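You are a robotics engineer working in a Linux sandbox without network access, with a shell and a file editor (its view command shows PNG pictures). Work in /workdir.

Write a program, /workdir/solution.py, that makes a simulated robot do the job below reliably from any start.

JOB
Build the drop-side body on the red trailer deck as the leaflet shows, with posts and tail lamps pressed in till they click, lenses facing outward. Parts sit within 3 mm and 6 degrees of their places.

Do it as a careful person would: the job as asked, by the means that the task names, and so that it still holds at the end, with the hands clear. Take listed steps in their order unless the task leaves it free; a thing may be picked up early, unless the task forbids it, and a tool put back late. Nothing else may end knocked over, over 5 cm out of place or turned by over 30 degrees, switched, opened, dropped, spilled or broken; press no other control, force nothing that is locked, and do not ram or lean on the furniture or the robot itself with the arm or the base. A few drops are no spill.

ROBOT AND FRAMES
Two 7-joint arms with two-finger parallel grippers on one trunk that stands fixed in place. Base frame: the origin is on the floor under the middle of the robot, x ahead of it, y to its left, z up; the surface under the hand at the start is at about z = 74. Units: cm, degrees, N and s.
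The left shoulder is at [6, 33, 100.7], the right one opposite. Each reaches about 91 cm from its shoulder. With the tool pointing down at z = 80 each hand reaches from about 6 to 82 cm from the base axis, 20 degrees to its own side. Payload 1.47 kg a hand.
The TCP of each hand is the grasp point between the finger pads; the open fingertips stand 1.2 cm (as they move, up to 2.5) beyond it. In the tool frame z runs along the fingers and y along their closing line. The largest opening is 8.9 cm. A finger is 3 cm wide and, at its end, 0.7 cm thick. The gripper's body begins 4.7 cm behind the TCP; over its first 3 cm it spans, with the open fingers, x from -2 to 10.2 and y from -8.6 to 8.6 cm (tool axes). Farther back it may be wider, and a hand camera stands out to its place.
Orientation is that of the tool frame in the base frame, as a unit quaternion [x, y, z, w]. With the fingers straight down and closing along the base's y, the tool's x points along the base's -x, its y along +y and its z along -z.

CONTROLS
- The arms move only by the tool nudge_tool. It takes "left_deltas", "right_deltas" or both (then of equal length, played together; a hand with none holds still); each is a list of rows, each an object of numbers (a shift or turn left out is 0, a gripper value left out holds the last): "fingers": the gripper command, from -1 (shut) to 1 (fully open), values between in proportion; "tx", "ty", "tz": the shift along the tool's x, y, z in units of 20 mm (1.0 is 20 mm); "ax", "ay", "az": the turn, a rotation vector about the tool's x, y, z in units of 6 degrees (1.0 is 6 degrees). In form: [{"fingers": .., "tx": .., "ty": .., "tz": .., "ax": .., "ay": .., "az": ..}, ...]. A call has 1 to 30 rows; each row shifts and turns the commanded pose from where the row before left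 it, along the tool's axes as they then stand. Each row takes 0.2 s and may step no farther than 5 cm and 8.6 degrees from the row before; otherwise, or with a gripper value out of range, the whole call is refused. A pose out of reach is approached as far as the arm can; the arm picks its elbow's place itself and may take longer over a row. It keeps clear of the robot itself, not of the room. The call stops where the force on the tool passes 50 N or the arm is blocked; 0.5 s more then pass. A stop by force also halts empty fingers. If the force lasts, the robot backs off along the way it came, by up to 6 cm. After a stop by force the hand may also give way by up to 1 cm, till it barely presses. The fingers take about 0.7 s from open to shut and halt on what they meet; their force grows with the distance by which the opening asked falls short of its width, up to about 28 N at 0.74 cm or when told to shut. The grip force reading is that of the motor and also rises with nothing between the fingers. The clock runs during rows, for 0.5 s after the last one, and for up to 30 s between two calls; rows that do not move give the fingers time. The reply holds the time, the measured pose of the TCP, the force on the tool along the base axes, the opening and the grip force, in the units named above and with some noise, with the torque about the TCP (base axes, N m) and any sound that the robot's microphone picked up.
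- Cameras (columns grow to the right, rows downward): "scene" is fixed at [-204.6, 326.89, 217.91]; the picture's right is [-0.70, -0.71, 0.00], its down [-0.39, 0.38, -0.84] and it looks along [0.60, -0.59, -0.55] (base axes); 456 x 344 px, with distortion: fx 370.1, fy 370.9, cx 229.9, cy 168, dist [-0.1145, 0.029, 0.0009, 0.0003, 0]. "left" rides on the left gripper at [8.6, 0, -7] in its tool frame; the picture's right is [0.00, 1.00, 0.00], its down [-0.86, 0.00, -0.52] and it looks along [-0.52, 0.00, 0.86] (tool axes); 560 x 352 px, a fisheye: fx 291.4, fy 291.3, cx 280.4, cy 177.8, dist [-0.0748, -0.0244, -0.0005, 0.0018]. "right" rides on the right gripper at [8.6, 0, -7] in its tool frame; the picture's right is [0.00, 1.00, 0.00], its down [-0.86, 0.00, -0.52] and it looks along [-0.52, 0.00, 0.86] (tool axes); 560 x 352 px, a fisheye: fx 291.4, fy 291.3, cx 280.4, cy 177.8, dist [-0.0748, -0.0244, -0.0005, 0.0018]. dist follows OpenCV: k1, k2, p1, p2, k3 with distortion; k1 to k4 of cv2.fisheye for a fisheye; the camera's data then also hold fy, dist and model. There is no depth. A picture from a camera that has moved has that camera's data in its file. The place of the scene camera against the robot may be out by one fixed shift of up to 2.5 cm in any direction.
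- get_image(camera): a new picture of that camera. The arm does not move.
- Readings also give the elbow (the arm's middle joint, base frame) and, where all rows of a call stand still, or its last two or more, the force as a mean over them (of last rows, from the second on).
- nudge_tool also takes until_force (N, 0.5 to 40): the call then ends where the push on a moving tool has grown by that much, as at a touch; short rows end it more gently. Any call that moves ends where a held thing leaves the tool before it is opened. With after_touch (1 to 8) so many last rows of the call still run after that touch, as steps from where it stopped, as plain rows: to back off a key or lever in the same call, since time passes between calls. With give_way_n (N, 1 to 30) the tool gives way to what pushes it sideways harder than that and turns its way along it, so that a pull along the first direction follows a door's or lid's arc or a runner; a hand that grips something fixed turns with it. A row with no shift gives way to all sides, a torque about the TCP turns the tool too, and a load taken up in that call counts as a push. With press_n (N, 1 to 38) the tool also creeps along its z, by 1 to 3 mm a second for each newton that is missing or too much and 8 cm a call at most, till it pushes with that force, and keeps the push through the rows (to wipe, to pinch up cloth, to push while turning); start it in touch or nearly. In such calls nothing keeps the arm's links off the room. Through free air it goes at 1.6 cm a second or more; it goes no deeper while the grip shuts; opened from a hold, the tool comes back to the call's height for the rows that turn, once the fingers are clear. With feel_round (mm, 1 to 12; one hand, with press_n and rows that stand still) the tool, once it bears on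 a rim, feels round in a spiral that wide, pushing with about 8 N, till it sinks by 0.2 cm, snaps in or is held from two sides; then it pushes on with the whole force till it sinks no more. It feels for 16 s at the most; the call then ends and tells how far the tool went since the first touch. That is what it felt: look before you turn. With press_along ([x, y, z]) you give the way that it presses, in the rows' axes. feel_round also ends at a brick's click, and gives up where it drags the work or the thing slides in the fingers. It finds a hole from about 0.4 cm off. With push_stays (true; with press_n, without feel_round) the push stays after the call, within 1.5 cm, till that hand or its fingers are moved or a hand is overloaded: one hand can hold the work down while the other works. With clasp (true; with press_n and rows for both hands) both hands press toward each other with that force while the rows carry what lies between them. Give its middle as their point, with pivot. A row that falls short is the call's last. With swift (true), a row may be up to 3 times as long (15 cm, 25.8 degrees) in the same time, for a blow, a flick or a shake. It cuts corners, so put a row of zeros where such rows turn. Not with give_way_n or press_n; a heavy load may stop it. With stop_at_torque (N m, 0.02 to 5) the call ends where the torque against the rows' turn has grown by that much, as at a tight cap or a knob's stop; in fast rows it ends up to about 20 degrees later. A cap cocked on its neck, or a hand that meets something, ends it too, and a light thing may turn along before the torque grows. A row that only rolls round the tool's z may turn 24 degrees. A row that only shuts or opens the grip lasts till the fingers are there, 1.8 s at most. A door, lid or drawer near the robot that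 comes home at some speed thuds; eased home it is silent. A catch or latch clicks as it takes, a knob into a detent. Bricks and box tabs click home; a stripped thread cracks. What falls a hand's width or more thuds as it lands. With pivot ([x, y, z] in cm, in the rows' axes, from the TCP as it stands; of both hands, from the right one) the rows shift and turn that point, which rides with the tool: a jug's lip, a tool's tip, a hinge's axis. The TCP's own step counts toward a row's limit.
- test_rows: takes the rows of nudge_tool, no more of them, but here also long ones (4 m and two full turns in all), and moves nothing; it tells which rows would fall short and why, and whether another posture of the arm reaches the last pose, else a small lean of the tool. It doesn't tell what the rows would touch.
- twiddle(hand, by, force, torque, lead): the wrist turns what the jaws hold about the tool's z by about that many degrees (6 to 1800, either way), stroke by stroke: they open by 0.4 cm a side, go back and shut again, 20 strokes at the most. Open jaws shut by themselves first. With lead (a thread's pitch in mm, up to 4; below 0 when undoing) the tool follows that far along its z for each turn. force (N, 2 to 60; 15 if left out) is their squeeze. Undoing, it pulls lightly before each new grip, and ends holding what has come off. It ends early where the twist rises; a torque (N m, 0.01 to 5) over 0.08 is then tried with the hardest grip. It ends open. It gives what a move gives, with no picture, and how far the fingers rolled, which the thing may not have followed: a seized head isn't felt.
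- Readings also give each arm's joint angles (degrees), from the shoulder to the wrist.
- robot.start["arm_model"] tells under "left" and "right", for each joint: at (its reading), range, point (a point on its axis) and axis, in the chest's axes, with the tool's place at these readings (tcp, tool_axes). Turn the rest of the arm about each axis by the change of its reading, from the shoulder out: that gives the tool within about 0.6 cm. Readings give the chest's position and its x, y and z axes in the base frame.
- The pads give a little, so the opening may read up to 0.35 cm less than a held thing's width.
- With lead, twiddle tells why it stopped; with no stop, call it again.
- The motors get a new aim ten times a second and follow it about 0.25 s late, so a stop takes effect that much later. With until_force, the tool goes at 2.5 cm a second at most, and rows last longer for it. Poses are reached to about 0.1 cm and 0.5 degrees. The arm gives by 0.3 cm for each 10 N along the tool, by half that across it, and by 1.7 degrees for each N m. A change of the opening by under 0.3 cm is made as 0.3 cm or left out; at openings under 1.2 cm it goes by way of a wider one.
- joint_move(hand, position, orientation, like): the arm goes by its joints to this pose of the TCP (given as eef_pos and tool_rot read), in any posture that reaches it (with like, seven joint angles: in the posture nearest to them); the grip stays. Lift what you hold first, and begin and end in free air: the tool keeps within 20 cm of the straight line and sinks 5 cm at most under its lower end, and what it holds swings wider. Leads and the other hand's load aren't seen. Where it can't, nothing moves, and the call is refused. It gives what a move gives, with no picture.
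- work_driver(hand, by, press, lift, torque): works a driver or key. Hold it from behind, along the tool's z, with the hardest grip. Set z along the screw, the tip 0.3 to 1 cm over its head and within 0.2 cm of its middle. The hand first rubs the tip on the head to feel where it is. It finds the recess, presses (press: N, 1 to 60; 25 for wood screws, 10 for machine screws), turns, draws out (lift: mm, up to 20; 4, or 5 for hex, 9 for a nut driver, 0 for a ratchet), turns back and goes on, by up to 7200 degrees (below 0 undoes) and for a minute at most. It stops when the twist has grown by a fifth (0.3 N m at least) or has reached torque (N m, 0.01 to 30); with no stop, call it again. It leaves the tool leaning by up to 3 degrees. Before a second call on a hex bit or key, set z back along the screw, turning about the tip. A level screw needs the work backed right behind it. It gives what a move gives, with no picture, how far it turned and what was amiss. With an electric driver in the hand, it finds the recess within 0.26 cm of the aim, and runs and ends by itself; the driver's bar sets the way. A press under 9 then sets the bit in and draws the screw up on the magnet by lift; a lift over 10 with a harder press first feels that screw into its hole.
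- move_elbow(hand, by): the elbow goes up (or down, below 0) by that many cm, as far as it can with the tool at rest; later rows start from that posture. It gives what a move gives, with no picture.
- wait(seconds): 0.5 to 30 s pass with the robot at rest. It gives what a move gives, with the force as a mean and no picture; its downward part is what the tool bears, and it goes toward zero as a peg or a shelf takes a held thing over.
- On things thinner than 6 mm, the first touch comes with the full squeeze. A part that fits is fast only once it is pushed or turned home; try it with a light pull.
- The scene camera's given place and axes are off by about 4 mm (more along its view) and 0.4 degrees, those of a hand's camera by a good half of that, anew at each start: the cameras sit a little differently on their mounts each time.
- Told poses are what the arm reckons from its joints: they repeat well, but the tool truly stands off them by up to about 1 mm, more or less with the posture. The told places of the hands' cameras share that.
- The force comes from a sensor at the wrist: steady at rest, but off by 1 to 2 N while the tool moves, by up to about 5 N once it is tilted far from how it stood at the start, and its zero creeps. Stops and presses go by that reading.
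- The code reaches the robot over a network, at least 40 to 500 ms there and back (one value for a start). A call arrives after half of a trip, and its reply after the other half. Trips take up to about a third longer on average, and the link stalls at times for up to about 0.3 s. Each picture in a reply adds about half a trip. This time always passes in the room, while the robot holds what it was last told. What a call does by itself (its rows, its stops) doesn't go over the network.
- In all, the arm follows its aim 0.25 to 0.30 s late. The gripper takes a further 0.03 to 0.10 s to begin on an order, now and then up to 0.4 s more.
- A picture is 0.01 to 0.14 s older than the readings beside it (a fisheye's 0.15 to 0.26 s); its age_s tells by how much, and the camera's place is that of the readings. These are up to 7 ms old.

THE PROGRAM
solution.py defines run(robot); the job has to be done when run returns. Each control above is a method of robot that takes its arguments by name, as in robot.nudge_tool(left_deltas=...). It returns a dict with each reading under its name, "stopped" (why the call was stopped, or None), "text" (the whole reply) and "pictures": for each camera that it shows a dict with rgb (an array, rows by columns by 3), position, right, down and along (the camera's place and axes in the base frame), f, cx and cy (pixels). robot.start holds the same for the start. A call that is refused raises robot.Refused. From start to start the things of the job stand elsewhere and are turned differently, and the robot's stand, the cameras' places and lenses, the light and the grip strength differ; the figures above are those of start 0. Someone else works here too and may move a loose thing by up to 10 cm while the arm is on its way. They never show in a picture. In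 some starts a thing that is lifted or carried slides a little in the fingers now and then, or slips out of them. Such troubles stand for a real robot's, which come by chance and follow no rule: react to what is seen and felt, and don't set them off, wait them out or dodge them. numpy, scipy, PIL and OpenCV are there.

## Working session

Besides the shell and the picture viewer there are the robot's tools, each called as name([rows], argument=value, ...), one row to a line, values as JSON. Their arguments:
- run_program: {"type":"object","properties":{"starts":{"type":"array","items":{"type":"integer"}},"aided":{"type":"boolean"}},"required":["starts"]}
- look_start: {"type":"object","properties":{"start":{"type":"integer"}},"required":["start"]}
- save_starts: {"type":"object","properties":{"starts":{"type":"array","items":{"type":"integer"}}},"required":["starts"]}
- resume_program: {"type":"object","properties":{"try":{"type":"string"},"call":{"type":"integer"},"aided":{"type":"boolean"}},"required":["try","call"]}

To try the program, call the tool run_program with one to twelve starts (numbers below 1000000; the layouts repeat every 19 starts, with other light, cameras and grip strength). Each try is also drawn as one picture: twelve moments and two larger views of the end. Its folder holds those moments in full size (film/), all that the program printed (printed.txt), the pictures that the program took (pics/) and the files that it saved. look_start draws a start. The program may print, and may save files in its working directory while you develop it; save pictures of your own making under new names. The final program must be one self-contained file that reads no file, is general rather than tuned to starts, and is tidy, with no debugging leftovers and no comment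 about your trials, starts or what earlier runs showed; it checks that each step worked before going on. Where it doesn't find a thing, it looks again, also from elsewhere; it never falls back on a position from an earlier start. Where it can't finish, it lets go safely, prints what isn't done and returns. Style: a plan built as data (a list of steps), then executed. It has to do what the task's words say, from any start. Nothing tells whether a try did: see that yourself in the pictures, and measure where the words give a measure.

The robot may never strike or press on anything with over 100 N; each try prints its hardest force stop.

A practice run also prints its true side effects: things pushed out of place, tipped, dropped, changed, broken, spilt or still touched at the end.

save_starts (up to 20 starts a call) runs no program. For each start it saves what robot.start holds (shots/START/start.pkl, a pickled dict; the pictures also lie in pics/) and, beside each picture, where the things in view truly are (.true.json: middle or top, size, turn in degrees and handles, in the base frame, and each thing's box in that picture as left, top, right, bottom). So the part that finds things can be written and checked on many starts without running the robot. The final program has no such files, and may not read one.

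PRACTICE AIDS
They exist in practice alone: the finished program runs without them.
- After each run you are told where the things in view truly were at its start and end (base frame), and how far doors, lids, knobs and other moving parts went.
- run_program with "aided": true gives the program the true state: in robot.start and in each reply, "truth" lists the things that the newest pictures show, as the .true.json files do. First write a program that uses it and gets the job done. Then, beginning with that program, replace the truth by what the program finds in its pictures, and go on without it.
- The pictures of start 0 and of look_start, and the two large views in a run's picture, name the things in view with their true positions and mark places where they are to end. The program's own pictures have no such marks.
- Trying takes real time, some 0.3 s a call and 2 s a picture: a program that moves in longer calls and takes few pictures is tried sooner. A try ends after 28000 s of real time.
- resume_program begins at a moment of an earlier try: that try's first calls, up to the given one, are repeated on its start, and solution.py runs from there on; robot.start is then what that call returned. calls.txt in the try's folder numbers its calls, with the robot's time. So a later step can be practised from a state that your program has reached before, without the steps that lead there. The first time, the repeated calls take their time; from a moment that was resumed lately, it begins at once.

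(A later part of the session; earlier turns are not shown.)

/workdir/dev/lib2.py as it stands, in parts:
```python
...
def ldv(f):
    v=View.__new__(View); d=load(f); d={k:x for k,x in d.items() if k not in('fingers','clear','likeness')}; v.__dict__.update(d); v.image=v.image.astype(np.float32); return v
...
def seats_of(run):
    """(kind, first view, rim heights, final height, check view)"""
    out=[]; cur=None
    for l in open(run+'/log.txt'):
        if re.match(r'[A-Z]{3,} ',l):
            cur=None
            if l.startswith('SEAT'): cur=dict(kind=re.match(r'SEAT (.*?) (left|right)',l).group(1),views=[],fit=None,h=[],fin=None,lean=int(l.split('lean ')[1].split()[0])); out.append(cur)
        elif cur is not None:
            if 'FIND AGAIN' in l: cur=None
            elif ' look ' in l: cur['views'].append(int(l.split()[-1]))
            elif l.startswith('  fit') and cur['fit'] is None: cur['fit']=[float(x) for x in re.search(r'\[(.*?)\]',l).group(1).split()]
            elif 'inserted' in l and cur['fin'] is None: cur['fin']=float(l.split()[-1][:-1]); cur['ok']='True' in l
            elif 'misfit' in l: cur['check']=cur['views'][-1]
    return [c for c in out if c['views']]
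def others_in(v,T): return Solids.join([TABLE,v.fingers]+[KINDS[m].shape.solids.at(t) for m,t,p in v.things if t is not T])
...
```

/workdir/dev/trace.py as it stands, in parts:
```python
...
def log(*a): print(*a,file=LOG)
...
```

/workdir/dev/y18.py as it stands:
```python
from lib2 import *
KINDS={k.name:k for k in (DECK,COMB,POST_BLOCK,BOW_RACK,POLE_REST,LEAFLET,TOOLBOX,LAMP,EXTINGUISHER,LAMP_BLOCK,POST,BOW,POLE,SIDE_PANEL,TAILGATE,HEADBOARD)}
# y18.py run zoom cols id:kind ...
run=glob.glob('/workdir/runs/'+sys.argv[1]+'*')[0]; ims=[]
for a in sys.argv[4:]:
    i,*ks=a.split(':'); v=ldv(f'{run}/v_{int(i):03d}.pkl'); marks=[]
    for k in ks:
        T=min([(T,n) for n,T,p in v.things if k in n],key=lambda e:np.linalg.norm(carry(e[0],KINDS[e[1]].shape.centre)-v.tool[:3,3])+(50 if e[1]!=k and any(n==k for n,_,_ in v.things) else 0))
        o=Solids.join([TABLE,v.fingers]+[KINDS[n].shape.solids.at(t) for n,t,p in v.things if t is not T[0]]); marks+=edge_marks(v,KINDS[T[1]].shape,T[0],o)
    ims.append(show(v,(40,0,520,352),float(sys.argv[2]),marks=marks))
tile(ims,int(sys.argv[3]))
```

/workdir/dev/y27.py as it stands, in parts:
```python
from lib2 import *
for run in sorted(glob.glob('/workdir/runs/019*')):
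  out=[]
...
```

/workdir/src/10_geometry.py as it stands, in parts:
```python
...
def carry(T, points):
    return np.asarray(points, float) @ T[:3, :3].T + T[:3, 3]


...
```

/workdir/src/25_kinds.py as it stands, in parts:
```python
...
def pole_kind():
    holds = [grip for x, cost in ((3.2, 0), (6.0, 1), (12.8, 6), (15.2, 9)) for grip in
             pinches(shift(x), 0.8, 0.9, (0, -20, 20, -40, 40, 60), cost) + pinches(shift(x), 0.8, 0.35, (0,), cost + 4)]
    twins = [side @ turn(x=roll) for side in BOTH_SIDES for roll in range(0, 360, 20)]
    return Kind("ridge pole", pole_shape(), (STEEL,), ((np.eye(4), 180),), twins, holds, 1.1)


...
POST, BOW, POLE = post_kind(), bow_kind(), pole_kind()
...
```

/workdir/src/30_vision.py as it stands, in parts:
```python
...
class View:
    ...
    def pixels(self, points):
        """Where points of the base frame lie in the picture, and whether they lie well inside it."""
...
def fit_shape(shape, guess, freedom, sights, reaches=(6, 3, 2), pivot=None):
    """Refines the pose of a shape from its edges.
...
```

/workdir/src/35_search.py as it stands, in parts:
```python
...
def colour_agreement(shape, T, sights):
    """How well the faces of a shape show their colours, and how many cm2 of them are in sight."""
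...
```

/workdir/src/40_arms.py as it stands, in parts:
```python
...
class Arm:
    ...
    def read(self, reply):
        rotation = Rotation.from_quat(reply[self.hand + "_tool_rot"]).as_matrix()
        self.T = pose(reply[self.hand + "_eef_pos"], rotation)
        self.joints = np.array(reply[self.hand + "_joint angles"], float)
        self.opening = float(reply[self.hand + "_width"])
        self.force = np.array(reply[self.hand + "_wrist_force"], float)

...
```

```bash
cd /workdir/dev; export OMP_NUM_THREADS=1; cat ../src/30_vision.py | sed -n 1,253p
```

```text
# ---------------------------------------------------------------- pictures

# For each colour: its log(R/G) and log(B/G), their spreads, and its least and greatest brightness
# against the table's.
PALETTE = {
    WOOD: (0.19, -0.29, 0.07, 0.10, 0.25, 3.0),
    BROWN: (0.36, -0.38, 0.10, 0.13, 0.15, 3.0),
    RED: (1.25, -0.08, 0.35, 0.17, 0.20, 3.0),
    AMBER: (0.50, -1.50, 0.17, 0.55, 0.55, 3.0),
    YELLOW: (0.22, -1.50, 0.11, 0.55, 0.45, 3.0),
    GREEN: (-0.75, -0.50, 0.30, 0.16, 0.20, 3.0),
    BLUE: (-0.50, 0.58, 0.22, 0.22, 0.20, 3.0),
    GREY: (-0.01, 0.00, 0.06, 0.07, 0.33, 3.0),
    WHITE: (0.02, -0.04, 0.05, 0.07, 0.65, 9.0),
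    BLACK: (0.10, -0.05, 0.25, 0.18, 0.00, 0.40),
}
TABLE_TINT = np.array([1.21, 1.0, 0.75])


def camera_pose(picture):
    axes = np.array([picture["right"], picture["down"], picture["along"]]).T
    return pose(picture["position"], Rotation.from_matrix(axes).as_matrix())


def white_balance(rgb):
    """The gains that give the wooden table, which fills most of the picture, its usual tint."""
    sample = rgb[5:200, 100:460].reshape(-1, 3) + 1.0
    a, b = np.log(sample[:, 0] / sample[:, 1]), np.log(sample[:, 2] / sample[:, 1])
    wood = (np.abs(a - 0.19) < 0.17) & (np.abs(b + 0.29) < 0.17) & (sample[:, 1] > 50)
    return TABLE_TINT / np.exp([np.median(a[wood]), 0, np.median(b[wood])]) if wood.sum() > 3000 else np.ones(3)


def tint_error(seen, expected):
    """How far a tint is off; being still more vivid than a vivid colour hardly counts."""
    error = seen - expected
    return np.where(error * expected > 0, 0.3 * error, error) if abs(expected) > 0.55 else error


class View:
    """One picture of a hand camera, with the pose of the tool from which it was taken."""

    def __init__(self, hand, picture, tool, mount, balance, opening=8.9):
        self.hand, self.tool, self.mount, self.opening = hand, tool, mount, opening
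        self.focal = np.array([picture["f"], picture["fy"]])
        self.centre = np.array([picture["cx"], picture["cy"]])
        self.dist = np.asarray(picture["dist"], float)
        self.image = (picture["rgb"] * balance).astype(np.float32)

    @property
    def camera(self):
        return self.tool @ self.mount

    @cached_property
    def fingers(self):
        return Solids.of(finger_pieces(self.opening)).at(self.tool)

    @cached_property
    def coarse_rays(self):
        height, width = self.image.shape[:2]
        return self.rays(np.stack(np.meshgrid(np.arange(2, width, 4), np.arange(2, height, 4)), axis=-1))

    def render(self, solids):
        """Maps of the range and the colour that these solids and the hand's own fingers would show."""
        ranges, colours, _ = Solids.join([solids, self.fingers]).cast(self.camera[:3, 3], self.coarse_rays.reshape(-1, 3))
        return [cv2.resize(values.reshape(self.coarse_rays.shape[:2]).astype(np.float32), self.image.shape[1::-1],
                           interpolation=cv2.INTER_NEAREST) for values in (ranges, colours)]

    def shows(self, point):
        ray = point - self.camera[:3, 3]
        return self.pixels(point)[1] and self.fingers.cast(self.camera[:3, 3], unit(ray)[None])[0][0] > np.linalg.norm(ray)

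    def _stretch(self, angle):
        return 1 + np.polyval(np.r_[self.dist[::-1], 0], angle * angle)

    def pixels(self, points):
        """Where points of the base frame lie in the picture, and whether they lie well inside it."""
        local = carry(inverse(self.camera), points)
        radius = np.hypot(local[..., 0], local[..., 1]) + 1e-9
        angle = np.arctan2(radius, local[..., 2])
        pixels = self.centre + self.focal * local[..., :2] * (angle * self._stretch(angle) / radius)[..., None]
        height, width = self.image.shape[:2]
        inside = (angle < 1.03) & (pixels > 4).all(axis=-1) & (pixels < (width - 5, height - 5)).all(axis=-1)
        return pixels, inside

    def rays(self, pixels):
        """The unit directions, in the base frame, in which these pixels look."""
        flat = (pixels - self.centre) / self.focal
        bent = np.linalg.norm(flat, axis=-1) + 1e-9
        angle = bent.copy()
        for _ in range(10):
            angle = bent / self._stretch(angle)
        local = np.concatenate([flat * (np.sin(angle) / bent)[..., None], np.cos(angle)[..., None]], axis=-1)
        return local @ self.camera[:3, :3].T

    @cached_property
    def likeness(self):
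        """For each colour, a map of how well each pixel agrees with it, from 0 to 1."""
        smooth = cv2.GaussianBlur(self.image, (0, 0), 0.9)
        logs = np.log(smooth + 6)
        a, b = logs[..., 0] - logs[..., 1], logs[..., 2] - logs[..., 1]
        value = smooth.max(axis=2)
        wood = (np.abs(a - 0.19) < 0.1) & (np.abs(b + 0.29) < 0.12) & (value > 45)
        level = float(np.median(value[wood])) if wood.sum() > 2000 else 120.0
        grain = (2.0 / (smooth.mean(axis=2) + 6)) ** 2
        maps = np.empty((ANY + 1,) + a.shape, np.float32)
        for colour, (a0, b0, sa, sb, darkest, brightest) in PALETTE.items():
            off = tint_error(a, a0) ** 2 / (sa * sa + grain) + tint_error(b, b0) ** 2 / (sb * sb + grain)
            lit = np.clip((value / level - darkest) / 0.1 + 1, 0, 1)
            lit *= np.clip((brightest - value / level) / 0.15 + 1, 0, 1)
            maps[colour] = lit / (1 + (off / 4) ** 2)
        maps[HOLE] = np.clip((0.75 - value / level) / 0.3, 0, 1)
        maps[STEEL] = np.maximum(maps[GREY], maps[WHITE])
        maps[ANY] = 0.6
        return maps

    def agreement(self, colours, pixels):
        height, width = self.image.shape[:2]
        column = np.clip(np.rint(pixels[..., 0]).astype(int), 0, width - 1)
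        row = np.clip(np.rint(pixels[..., 1]).astype(int), 0, height - 1)
        return self.likeness[colours, row, column]


@dataclass
class Edges:
    """The points of a model's edges that a view should show, with the colours on their two sides."""
    points: np.ndarray
    ways: np.ndarray
    before: np.ndarray
    after: np.ndarray
    weights: np.ndarray


def expected_edges(view, shape, T, others):
    """The edges of a shape at pose T that the view shows clear of other edges."""
    eye, focal = view.camera[:3, 3], view.focal[0]
    points, ways = carry(T, shape.edge_points), shape.edge_ways @ T[:3, :3].T
    on_axis = shape.edge_radii > 0
    middles, axes, radii = points[on_axis], ways[on_axis], shape.edge_radii[on_axis, None]
    aside = np.cross(middles - eye, axes)
    sine = np.minimum(radii / np.linalg.norm(aside, axis=1, keepdims=True), 1)
    middles, aside = middles + radii * sine * np.cross(unit(aside), axes), unit(aside) * radii * np.sqrt(1 - sine ** 2)
    order = np.r_[np.nonzero(~on_axis)[0], np.tile(np.nonzero(on_axis)[0], 2)]
    points, ways = np.vstack([points[~on_axis], middles + aside, middles - aside]), ways[order]
    steps, sharp = shape.edge_steps[order], shape.edge_radii[order] == 0
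    ranges = np.linalg.norm(points - eye, axis=1)
    rays = (points - eye) / ranges[:, None]
    across = np.cross(rays, ways)
    length = focal * steps * np.linalg.norm(across, axis=1) / ranges
    stride = np.maximum(1, (3.0 / (length + 1e-6)).astype(int))
    keep = view.pixels(points)[1] & (np.arange(len(points)) // 4 % stride == 0) & (stride < 12)
    scene = Solids.join([shape.solids.at(T), others])
    keep[keep] = scene.cast(eye, rays[keep])[0] > ranges[keep] - 0.08
    points, ways, rays, across = points[keep], ways[keep], rays[keep], unit(across[keep])
    sides = [scene.cast(eye, unit(rays + offset / focal * across))[1:] for offset in (-2.6, -0.4, 0.4, 2.6)]
    (c0, n0), (c1, n1), (c2, n2), (c3, n3) = sides
    flat = ((n0 * n1).sum(axis=1) > 0.9) & ((n2 * n3).sum(axis=1) > 0.9)
    crease = sharp[keep] & (c1 == c2) & ((n1 * n2).sum(axis=1) < 0.5) & flat & ~np.isin(c1, (BLACK, HOLE, STEEL, ANY))
    alike = np.isin(c1, (BLACK, HOLE)) & np.isin(c2, (BLACK, HOLE))
    good = (c0 == c1) & (c2 == c3) & ((c1 != c2) | crease) & ~alike
    weights = np.minimum(length * stride, 5.0)[keep] / 5.0 * np.where(crease, 0.4, 1.0)
    back = inverse(T)
    return Edges(carry(back, points[good]), ways[good] @ T[:3, :3], c1[good], c2[good], weights[good])


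def match_edges(view, edges, T, reach):
    """Looks across each expected edge for the real one, up to reach pixels off.

    Returns the rays to the edges found, and how much each is to be trusted (0 to 1).
    """
    points, ways = carry(T, edges.points), edges.ways @ T[:3, :3].T
    pixels = view.pixels(points)[0]
    along = unit(view.pixels(points + 0.01 * ways)[0] - pixels)
    across = np.c_[-along[:, 1], along[:, 0]]
    steps = np.arange(-2 * int(reach) - 6, 2 * int(reach) + 7) / 2
    line = (pixels[:, None] + steps[None, :, None] * across[:, None]).astype(np.float32)
    profile = sum(cv2.remap(view.image, line + (offset * along[:, None]).astype(np.float32), None,
                            cv2.INTER_LINEAR, borderMode=cv2.BORDER_REPLICATE) for offset in (-1.5, 0, 1.5)) / 3
    jump = (profile[:, 8:-4] + profile[:, 9:-3] - profile[:, 4:-8] - profile[:, 3:-9]) / 2
    level = (profile[:, 8:-4] + profile[:, 4:-8]).mean(axis=2) / 2 + 25
    shade = jump.mean(axis=2, keepdims=True)
    strength = np.sqrt(shade[..., 0] ** 2 + ((jump - shade) ** 2).sum(axis=2)) / level
    fits = ((0.15 + view.agreement(edges.before[:, None], line[:, 1:-11]))
            * (0.15 + view.agreement(edges.after[:, None], line[:, 11:-1]))) / 1.3
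    peak = np.zeros(strength.shape, bool)
    peak[:, 1:-1] = (strength[:, 1:-1] >= strength[:, :-2]) & (strength[:, 1:-1] > strength[:, 2:])
    worth = peak * fits * np.clip((strength - 0.05) / 0.2, 0, 1)
    best = (worth * np.exp(-0.7 * (steps[6:-6] / reach) ** 2)).argmax(axis=1)
    rows = np.arange(len(best))
    window = profile[rows[:, None], best[:, None] + np.arange(1, 12)]
    low, high = window[:, :2].mean(axis=1), window[:, -2:].mean(axis=1)
    share = np.einsum("nkc,nc->nk", window[:, 1:-1] - low[:, None], high - low)
    share /= ((high - low) ** 2).sum(axis=1)[:, None] + 1e-6
    offset = steps[6:-6][best] + np.clip(0.5 * (0.5 - share).sum(axis=1), -1, 1)
    return view.rays(pixels + offset[:, None] * across), np.sqrt(worth[rows, best])


def edge_errors(view, edges, T, rays):
    """The misfit of each edge in pixels, and its gradient for a shift of the edge's point."""
    points = carry(T, edges.points)
    offsets = points - view.camera[:3, 3]
    slope = unit(np.cross(rays, edges.ways @ T[:3, :3].T)) * view.focal[0]
    slope /= np.linalg.norm(offsets, axis=1)[:, None]
    return (slope * offsets).sum(axis=1), slope, points


def twist_slopes(frame, slope, points):
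    """The gradient of the misfits for a twist of the points in the given frame."""
    slope, arm = slope @ frame[:3, :3], carry(inverse(frame), points)
    return np.c_[slope, np.radians(np.cross(arm, slope))]


@dataclass
class Fit:
    T: np.ndarray
    support: float      # the share of the expected edges that were found in place
    amount: float       # how much edge was expected
    spread: np.ndarray  # the uncertainty left in each of the six freedoms
    merit: float = 0.0

    def good(self, support=0.45, amount=6.0):
        return self.support >= support and self.amount >= amount


def fit_shape(shape, guess, freedom, sights, reaches=(6, 3, 2), pivot=None):
    """Refines the pose of a shape from its edges.

    sights lists (view, other solids).  freedom gives the spread of the guess along and about the
    axes of pivot, a frame that rides with the shape.
    """
    pivot = np.eye(4) if pivot is None else pivot
    freedom, state = np.maximum(np.asarray(freedom, float), 1e-4), np.zeros(6)
    T, normal, found, amount = guess, np.diag(freedom ** -2), 0.0, 0.0
    for reach in reaches:
        matched = []
        for view, others in sights:
            edges = expected_edges(view, shape, T, others)
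            if len(edges.points):
                matched.append((view, edges) + match_edges(view, edges, T, reach))
        for scale in (0.5 * reach, 0.35 * reach, 0.25 * reach):
            normal, pull, found, amount = np.diag(freedom ** -2), -state / freedom ** 2, 0.0, 0.0
            for view, edges, rays, trust in matched:
                error, slope, points = edge_errors(view, edges, T, rays)
                slopes = twist_slopes(T @ pivot, slope, points)
                weight = edges.weights * trust / (1 + (error / scale) ** 2) ** 2
                normal += slopes.T @ (slopes * weight[:, None])
                pull -= slopes.T @ (weight * error)
                found += float(edges.weights @ (np.minimum(1.5 * trust, 1) * (np.abs(error) < 1.2)))
                amount += float(edges.weights.sum())
            state = state + np.linalg.solve(normal, pull)
            T = guess @ pivot @ twist(state) @ inverse(pivot)
    return Fit(T, found / max(amount, 1e-6), amount, np.sqrt(np.diag(np.linalg.inv(normal))))
```

```bash
cd /workdir/dev; cat ../src/35_search.py
```

```text
# ---------------------------------------------------------------- finding things

TABLE = Solids.of([block(WOOD, (15, 115), (-80, 130), (TABLE_Z - 4, TABLE_Z))])
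FOREGROUND = block(ANY, (-60, 27), (-80, 130), (TABLE_Z - 4, TABLE_Z + 0.02))
WORK_AREA = np.array([(26.0, -66.0), (100.0, 60.0)])
KIT_WIDTH = 98.0  # the stretch of the table, from its right end on, that holds only this kit
CELL = 0.4
LOOK_ALIKES = {WOOD: (), AMBER: (AMBER, YELLOW, RED), BLACK: (BLACK, HOLE),
               GREY: (GREY, STEEL), STEEL: (GREY, STEEL)}


class ColourMap:
    """What a set of views shows on level planes, leaving out known things: how well each place agrees with a colour."""

    def __init__(self, views, known, area):
        self.views, self.known = views, known
        self.grid = np.stack(np.meshgrid(*(np.arange(low, high, CELL) for low, high in area.T)), axis=-1)
        self.renders = [view.render(known) for view in views]
        self.planes, self.layers = {}, {}

    def _plane(self, height):
        """For each view: where it shows the places of this plane, and how well."""
        points = np.dstack([self.grid, np.full(self.grid.shape[:2], height)])
        for view, (ranges, colours) in zip(self.views, self.renders):
            pixels, inside = view.pixels(points)
            pixels, span = pixels.astype(np.float32), np.linalg.norm(points - view.camera[:3, 3], axis=2)
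            nearest = cv2.erode(np.where(colours == WOOD, np.float32(1e4), ranges), np.ones((5, 5)))
            clear = cv2.remap(nearest, pixels, None, cv2.INTER_NEAREST) > span
            yield pixels, (inside * clear * (40 / span) ** 3).astype(np.float32)

    def layer(self, colour, height, witnesses=1):
        """The map of one colour on one plane, faded where fewer views than witnesses show the place."""
        height = round(height * 2) / 2
        if (colour, height) not in self.layers:
            if height not in self.planes:
                self.planes = {height: list(self._plane(height))}
            total, weights, count = 0.0, 0.05, 0
            for view, (ranges, colours), (pixels, weight) in zip(self.views, self.renders, self.planes[height]):
                explained = np.isin(colours, (ANY, WHITE) + LOOK_ALIKES.get(colour, (colour,))) & (ranges < 1e3)
                open_pixels = cv2.erode((~explained).astype(np.float32), np.ones((5, 5)))
                weight = weight * cv2.remap(open_pixels, pixels, None, cv2.INTER_NEAREST)
                total = total + weight * cv2.remap(view.likeness[colour], pixels, None, cv2.INTER_LINEAR)
                weights, count = weights + weight, count + (weight > 0).astype(np.uint8)
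            self.layers[colour, height] = total / weights, count
        agreement, count = self.layers[colour, height]
        return agreement * np.minimum(count / np.float32(witnesses), 1)


def stencils(shape, rest, colours):
    """For each telling colour, at two heights: where on that plane the shape shows the colour."""
    solids, faces = shape.solids.at(rest), carry(rest, shape.face_points)
    size = int(np.ceil((np.linalg.norm(faces[:, :2], axis=1).max() + 2.0) / CELL))
    grid = np.stack(np.meshgrid(*[np.arange(-size, size + 1) * CELL] * 2), axis=-1).reshape(-1, 2)
    eyes = [np.array([0, 0, 45.0])] + [carry(turn(z=a), (18, 0, 45)) for a in range(0, 360, 60)]
    for colour in [colour for colour in colours if colour in shape.face_colours] or [BROWN]:
        for height in {round(2 * h) / 2 for h in np.percentile(faces[shape.face_colours == colour, 2], (50, 85))}:
            points = np.c_[grid, np.full(len(grid), height)]
            seen = [solids.cast(eye + rest[:3, 3] * UP, unit(points - eye - rest[:3, 3] * UP))[1] for eye in eyes]
            share = np.mean(np.array(seen) == colour, axis=0).reshape(2 * size + 1, -1).astype(np.float32)
            if share.max() > 0.3:
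                inner = share ** 2
                ring = cv2.dilate((share > 0.4 * share.max()).astype(np.float32), np.ones((7, 7))) * (1 - share) ** 3
                yield colour, height, inner.sum(), inner / inner.sum() - 0.8 * ring / ring.sum()


def likely_poses(colour_map, shape, rest, colours, period, count):
    """The most promising poses of a shape that lies as in rest, at any place and heading."""
    tints, heights, areas, kernels = zip(*stencils(shape, rest, colours))
    layers, size = list(map(colour_map.layer, tints, heights)), len(kernels[0])
    step = min(20.0, np.degrees(1.0 / (CELL * size / 2 - 1.6)))
    found = []
    for yaw in np.linspace(0, period, max(1, int(np.ceil(period / step))), endpoint=False):
        warp = cv2.getRotationMatrix2D((size // 2, size // 2), -yaw, 1)
        scores = [cv2.filter2D(layer, -1, cv2.warpAffine(kernel, warp, (size, size)), borderType=cv2.BORDER_CONSTANT)
                  for layer, kernel in zip(layers, kernels)]
        score = np.exp(np.average(np.log(np.maximum(scores, 0) + 0.05), axis=0, weights=np.sqrt(areas))) - 0.05
        rows, columns = np.nonzero((score >= cv2.dilate(score, np.ones((5, 5)))) & (score > 0.04))
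        found += [(score[r, c], yaw, colour_map.grid[r, c]) for r, c in zip(rows, columns)]
    chosen = []
    for score, yaw, place in sorted(found, key=lambda entry: -entry[0])[:3000]:
        nearby = [(np.linalg.norm(place - p), abs((yaw - y + period / 2) % period - period / 2))
                  for _, y, p in chosen if np.linalg.norm(place - p) < 3.0]
        if len(nearby) < 3 and all(gap > 1.5 or turned > 2.5 * step for gap, turned in nearby):
            chosen.append((score, yaw, place))
        if len(chosen) == count:
            break
    return [(score, shift(*place) @ turn(z=yaw) @ rest) for score, yaw, place in chosen]


def tumbled_poses(colour_map, shape, colours, count=5, swarm=1500):
    """The most promising poses of a shape that may lean in any way: a swarm of poses climbs toward its colours."""
    heights, chance = TABLE_Z + np.arange(-0.5, 22, 0.5), np.random.default_rng(0)
    volume = np.array([[colour_map.layer(colour, height, 2) for colour in colours] for height in heights]) ** 2
    volume = np.concatenate([volume, volume.max(axis=1, keepdims=True)], axis=1).transpose(1, 3, 2, 0)
    origin, cell = np.r_[colour_map.grid[0, 0], heights[0]], np.array([CELL, CELL, 0.5])
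    taken = colour_map.known.fill(origin, cell, volume.shape[1:])
    volume[:-1, taken], volume[-1, taken] = -1, 0
    inner = chance.choice(np.nonzero(np.isin(shape.face_colours, colours))[0], 70)
    outer = shape.face_points + shape.face_normals
    points = np.vstack([shape.face_points[inner], chance.choice(outer[shape.solids.gaps(outer).min(axis=0) > 0.9], 50)])
    points -= shape.centre
    tints = [colours.index(colour) for colour in shape.face_colours[inner]] + [-1] * 50
    weights = np.r_[np.full(70, 1 / 70), np.full(50, -0.7 / 50)]
    levers = np.sqrt((points ** 2).sum(axis=1).mean() - (points ** 2).mean(axis=0))

    def worth(places, turns):
        cells = np.rint((points @ np.swapaxes(turns, 1, 2) + places[:, None] - origin) / cell).astype(int)
        x, y, z = np.clip(cells, 0, np.array(volume.shape[1:]) - 1).T
        return volume[tints, x.T, y.T, z.T] @ weights

    odds = volume[-1].ravel().astype(float) ** 4 + 1e-12
    seeds = np.transpose(np.unravel_index(chance.choice(len(odds), swarm, p=odds / odds.sum()), volume.shape[1:]))
    turns = Rotation.from_quat(chance.normal(size=(swarm, 4))).as_matrix()
    places = origin + seeds * cell - (turns @ chance.choice(points[:70], swarm)[..., None])[..., 0]
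    scores = worth(places, turns)
    for stride in np.geomspace(1.2, 0.08, 120):
        steps = stride * chance.normal(size=(swarm, 6)) * (chance.random((swarm, 6)) < 0.6)
        new_places = places + (turns @ steps[:, :3, None])[..., 0]
        new_turns = turns @ Rotation.from_rotvec(steps[:, 3:] / levers).as_matrix()
        new_scores = worth(new_places, new_turns)
        better = new_scores > scores
        places[better], turns[better], scores[better] = new_places[better], new_turns[better], new_scores[better]
    chosen = []
    for i in np.argsort(-scores)[:300]:
        T = pose(places[i], turns[i]) @ pose(-shape.centre)
        if len(chosen) < count and all(shape.solids.at(other).gaps(carry(T, shape.face_points[inner])).min(axis=0).mean() > 0.2
                                       for other in chosen):
            chosen.append(T)
    return chosen


def colour_agreement(shape, T, sights):
    """How well the faces of a shape show their colours, and how many cm2 of them are in sight."""
    total = area = 0.0
    for view, others in sights:
        points, eye = carry(T, shape.face_points), view.camera[:3, 3]
        pixels, inside = view.pixels(points)
        rays = unit(points - eye)
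        facing = -(rays * (shape.face_normals @ T[:3, :3].T)).sum(axis=1)
        keep = inside & (facing > 0.1) & (shape.face_colours != ANY)
        keep &= np.arange(len(keep)) % (1 + keep.sum() // 400) == 0
        met = Solids.join([shape.solids.at(T), others]).cast(eye, rays[keep])[0]
        keep[keep] = met > np.linalg.norm(points[keep] - eye, axis=1) - 0.05
        weights = (facing * shape.face_areas)[keep]
        total += float(weights @ view.agreement(shape.face_colours[keep], pixels[keep]))
        area += float(weights.sum())
    return total / (area + 1e-6), area


def uprightness(kind, T, sights):
    """Above 0 if a panel's dark markings lie as they should at this pose, below 0 if it is upside down."""
    lines = np.array([(x, 0.3, z + aside) for x in np.linspace(-6, 6, 61) for z in kind.marks for aside in (-0.3, 0, 0.3)])
    contrasts = []
    for view, others in sights:
        eye = view.camera[:3, 3]
        front = T @ BOTH_SIDES[int(carry(inverse(T), eye)[1] < 0)]
        points = np.array([carry(front, lines), carry(front @ UPSIDE_DOWN, lines)])
        (pixels, inside), rays = view.pixels(points), points - eye
        free = others.cast(eye, unit(rays).reshape(-1, 3))[0].reshape(2, -1) > np.linalg.norm(rays, axis=2) - 0.1
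        clear = (inside & free & (unit(rays) @ front[:3, 1] < -0.45)).reshape(2, -1, 3).all(axis=(0, 2))
        shades = np.log(cv2.remap(view.image.sum(axis=2), pixels.astype(np.float32), None, cv2.INTER_LINEAR) + 20)
        contrasts += list(((shades[0] - shades[1]).reshape(-1, 3) @ (0.5, -1, 0.5))[clear])
    return np.sum(contrasts) / (len(contrasts) + 30)


def best_views(views, point, count):
    """The views that show this point largest."""
    def worth(view):
        off_centre = np.linalg.norm((view.pixels(point)[0] - view.centre) / view.focal)
        return (1.3 - off_centre ** 2) / np.linalg.norm(point - view.camera[:3, 3])
    return sorted((view for view in views if view.shows(point)), key=worth, reverse=True)[:count]


def level_pivot(shape, T):
    """A frame in the middle of the shape whose axes are those of the base."""
    return pose(shape.centre, T[:3, :3].T)


def verify(shape, guess, freedom, views, others, reaches=(7, 4, 2)):
    """Fits the shape near a guess.  The fit's merit tells how well both edges and colours agree."""
    pivot = level_pivot(shape, guess)
    sights = [(view, Solids.join([others, view.fingers])) for view in best_views(views, (guess @ pivot)[:3, 3], 4)]
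    fit = fit_shape(shape, guess, freedom, sights, reaches, pivot)
    fit.merit = fit.support * colour_agreement(shape, fit.T, sights)[0] * min(1.0, fit.amount / 8) if sights else 0.0
    return fit


def tumbled_fits(colour_map, shape, colours, hints):
    """Fits of a shape that may lean in any way.  Its colours alone leave open which way round it lies."""
    def fit(T, reaches):
        return verify(shape, T, (0.4, 0.4, 0.4, 8, 8, 8), colour_map.views, colour_map.known, reaches)

    flips = [pose(shape.centre) @ flip @ pose(-shape.centre) for flip in (np.eye(4), turn(x=180), turn(y=180), turn(z=180))]
    rolls = [turn(z=roll) for roll in (30, 60)] if np.ptp(shape.face_points[:, :2], axis=0).max() < 2 else []
    rough = [fit(T @ flip, (5, 3)) for T in tumbled_poses(colour_map, shape, colours) for flip in flips]
    rough += [fit(T, (5, 3)) for T in hints + [max(rough, key=lambda fit: fit.merit).T @ roll for roll in rolls]]
    fits = [fit(best.T, (4, 3, 2)) for best in sorted(rough, key=lambda fit: -fit.merit)[:4]]
    return [fit for fit in fits if abs(colour_map.known.gaps(carry(fit.T, shape.body.points)).min()) < 0.5]


def search(colour_map, shape, rests, colours, tries=8, tumbled=False):
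    """Fits of a shape, best first.  rests lists how it may lie, with the yaw after which that looks the same."""
    fits = []
    for rest, period in rests:
        seeds = likely_poses(colour_map, shape, rest, colours, period, tries)
        fits += [verify(shape, T, (0.6, 0.6, 0.06, 0.3, 0.3, 8), colour_map.views, colour_map.known)
                 for score, T in seeds if score > 0.4 * seeds[0][0]]
    fits = [fit for fit in fits if not colour_map.known.meet(carry(fit.T, shape.face_points) + 0.6 * UP, -0.45)]
    if tumbled:
        hints = [fit.T for fit in sorted(fits, key=lambda fit: -fit.merit)[:2]]
        fits += [replace(fit, merit=0.85 * fit.merit) for fit in tumbled_fits(colour_map, shape, colours, hints)]
    return sorted(fits, key=lambda fit: -fit.merit)


def find_leaflet(views, known):
    """The leaflet leans on its stand at the back of the table and faces the robot."""
    shape = LEAFLET.shape
    sights = [(view, Solids.join([known, view.fingers])) for view in best_views(views, np.array([86.0, 0.0, 80.0]), 4)]
    guesses = [shift(x, y, TABLE_Z) @ turn(z=yaw)
               for x in range(74, 99, 3) for y in range(-30, 31, 5) for yaw in (-16, -8, 0, 8, 16)]
    face = shape.face_points[shape.face_normals[:, 0] < -0.5][::7]
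    strip = np.array([(x, y, 0) for x in (-1.5, -3.0) for y in np.linspace(-21, 21, 15)]
                     + [(x, y, 0) for x in (1.0, 4.0, 7.0) for y in (-25, -23, 23, 25)])

    def share(points, colours):
        seen = [np.maximum(*(view.agreement(colour, pixels[inside]) for colour in colours))
                for view, _ in sights for pixels, inside in [view.pixels(points)]]
        return np.concatenate(seen).sum() / (sum(map(len, seen)) + 10)

    guesses.sort(key=lambda T: -share(carry(T, face), (WHITE, GREY)) * share(carry(T, strip), (WOOD, BROWN)) ** 2)
    best, guesses = Fit(guesses[0], 0.0, 0.0, np.ones(6)), guesses[:6]
    for _ in range(3):
        for guess in guesses:
            level = shift(guess[0, 3], guess[1, 3], TABLE_Z) @ turn(z=heading(guess))
            fit = verify(shape, level, (2, 3, 0.2, 0.3, 1.5, 5), [view for view, _ in sights], known, (20, 12, 6, 3))
            best = max(best, fit, key=lambda fit: fit.support)
            if best.support > 0.85:
                return best
        guesses = [best.T @ shift(x, y) @ turn(z=yaw) for y in (-4, 4, 0, -8, 8) for x, yaw in ((0, 0), (-3, 0), (2, -10), (2, 10))]
    return best


def table_end(views, known):
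    """Where the table ends on the right; a wall stands there."""
    colour_map = ColourMap(views, known, np.array([(35.0, -76.0), (90.0, -46.0)]))
    bare = np.percentile(colour_map.layer(WOOD, TABLE_Z), 75, axis=1) < 0.55
    return colour_map.grid[bare, 0, 1].max(initial=-76.0)


def find_clutter(views, known):
    """The wall, and columns that enclose whatever else stands on the table: all that no view sees past."""
    edge = table_end(views, known)
    cell, levels = 1.5, TABLE_Z + np.arange(0.8, 34, 2.0)
    xs, ys = np.arange(36, 101, cell), np.arange(edge + KIT_WIDTH, 78, cell)
    voxels = np.stack(np.meshgrid(xs, ys, levels, indexing="ij"), axis=-1)
    free, seen = np.zeros(voxels.shape[:3], bool), np.zeros(voxels.shape[:3], int)
    for view in views:
        ranges, colours = view.render(known)
        wooden = cv2.erode(((view.likeness[WOOD] > 0.4) & (view.likeness[HOLE] < 0.85)).astype(np.uint8), np.ones((3, 3))) > 0
        explained = wooden | (cv2.dilate(((colours != WOOD) & (ranges < 1e3)).astype(np.uint8), np.ones((9, 9))) > 0)
        pixels, inside = view.pixels(voxels)
        column, row = np.rint(pixels[inside]).astype(int).T
        nearest = cv2.erode(ranges, np.ones((9, 9)))[row, column]
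        in_front = np.linalg.norm(voxels[inside] - view.camera[:3, 3], axis=1) < nearest + 2.0
        seen[inside] += in_front
        free[inside] |= in_front & explained[row, column] & (nearest < 1e3)
    solid = ~free & (seen[..., :1] > 0)
    for level in (3, 2, 1, 0):
        solid[..., level] |= solid[..., level + 1] & (seen[..., level + 1] > 1)
    filled = np.cumprod(solid, axis=2).sum(axis=2)
    pieces = [block(ANY, (-30, 120), (edge - 20, edge), (TABLE_Z - 4, 200))]
    for y, counts in zip(ys, filled.T):
        for count, run in itertools.groupby(zip(counts, xs), key=lambda entry: entry[0]):
            run = [x for _, x in run]
            if count:
                pieces.append(block(ANY, (run[0] - cell / 2, run[-1] + cell / 2), (y - cell / 2, y + cell / 2),
                                    (TABLE_Z, levels[count - 1] + 1.0)))
    return pieces
```

```bash
cd /workdir/dev; export OMP_NUM_THREADS=1; cat > y36.py <<'E'
from lib2 import *
# colour agreement and support of the pole in every view in which it's within 30 cm
for run in sorted(glob.glob('/workdir/runs/019*')+glob.glob('/workdir/runs/023*')):
    L=open(run+'/log.txt').read()
    if 'TAKE ridge' not in L: continue
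    ids=re.findall(r'look . (\d+)',L[L.index('TAKE ridge'):]); o=run[-7:]
    for i in ids[:8]:
        v=ldv(f'{run}/v_{i}.pkl'); P=[(T,p) for n,T,p in v.things if n=='ridge pole']
        if not P: continue
        T,p=P[0]; oth_=others_in(v,T); f=fit_shape(POLE.shape,T,(0.8,0.3,0.1,1.5,1.5,2),[(v,oth_)],(10,6,3,2))
        pts=carry(f.T,np.c_[np.linspace(-16,16,60),np.zeros((60,2))]); px,ins=v.pixels(pts); px=np.rint(px[ins]).astype(int); c=np.log(np.median(v.image[px[:,1],px[:,0]],axis=0)+6)
        o+=f' | {i}{p[0]} {f.support:.2f} {colour_agreement(POLE.shape,f.T,[(v,oth_)])[0]:.2f} ({c[0]-c[1]:.2f},{c[2]-c[1]:.2f})'
    print(o)
E
python y36.py; python y18.py 023_start30 2 2 081:ridge 087:ridge
```

```text
_start0 | 071T 0.52 0.47 (0.09,-0.09) | 072T 0.50 0.62 (0.07,-0.05) | 073A 0.89 0.72 (0.04,0.00) | 074T 0.54 0.78 (0.05,-0.03)
_start4 | 070T 0.54 0.54 (0.09,-0.08) | 071T 0.49 0.68 (0.06,-0.04) | 072A 0.69 0.65 (0.04,0.02) | 073T 0.56 0.75 (0.05,-0.03)
_start6 | 089T 0.53 0.37 (0.11,-0.09) | 090T 0.40 0.31 (0.13,-0.08) | 091A 0.42 0.47 (0.11,-0.09) | 092A 0.70 0.66 (0.08,-0.08) | 093A 0.74 0.77 (0.07,-0.07) | 094T 0.58 0.71 (0.08,-0.06) | 095T 0.58 0.81 (0.02,0.01) | 096A 0.76 0.76 (0.07,-0.05)
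start24 | 085T 0.51 0.71 (0.07,-0.05) | 086T 0.65 0.88 (0.02,0.02) | 087A 0.95 0.84 (0.03,-0.01) | 088T 0.59 0.87 (0.03,0.00)
start28 | 070T 0.52 0.62 (0.07,-0.05) | 071T 0.68 0.67 (0.05,-0.04) | 072A 0.80 0.71 (0.06,-0.08) | 073T 0.52 0.67 (0.07,-0.07) | 074T 0.65 0.65 (0.08,-0.05) | 075A 0.76 0.63 (0.07,-0.07) | 076T 0.56 0.62 (0.11,-0.09)
start29 | 072T 0.50 0.55 (0.08,-0.07) | 073T 0.61 0.65 (0.07,-0.05) | 074A 0.74 0.67 (0.06,-0.10) | 075T 0.62 0.72 (0.06,-0.06)
start30 | 081T 0.52 0.39 (0.11,-0.10) | 087N 0.52 0.44 (0.11,-0.10)
start31 | 074T 0.52 0.75 (0.04,-0.02) | 075T 0.68 0.77 (0.05,-0.04) | 076A 0.84 0.85 (0.04,-0.01) | 077T 0.50 0.72 (0.05,-0.02) | 078T 0.70 0.69 (0.08,-0.05) | 079A 0.53 0.62 (0.07,-0.07) | 080T 0.54 0.64 (0.08,-0.07)
```

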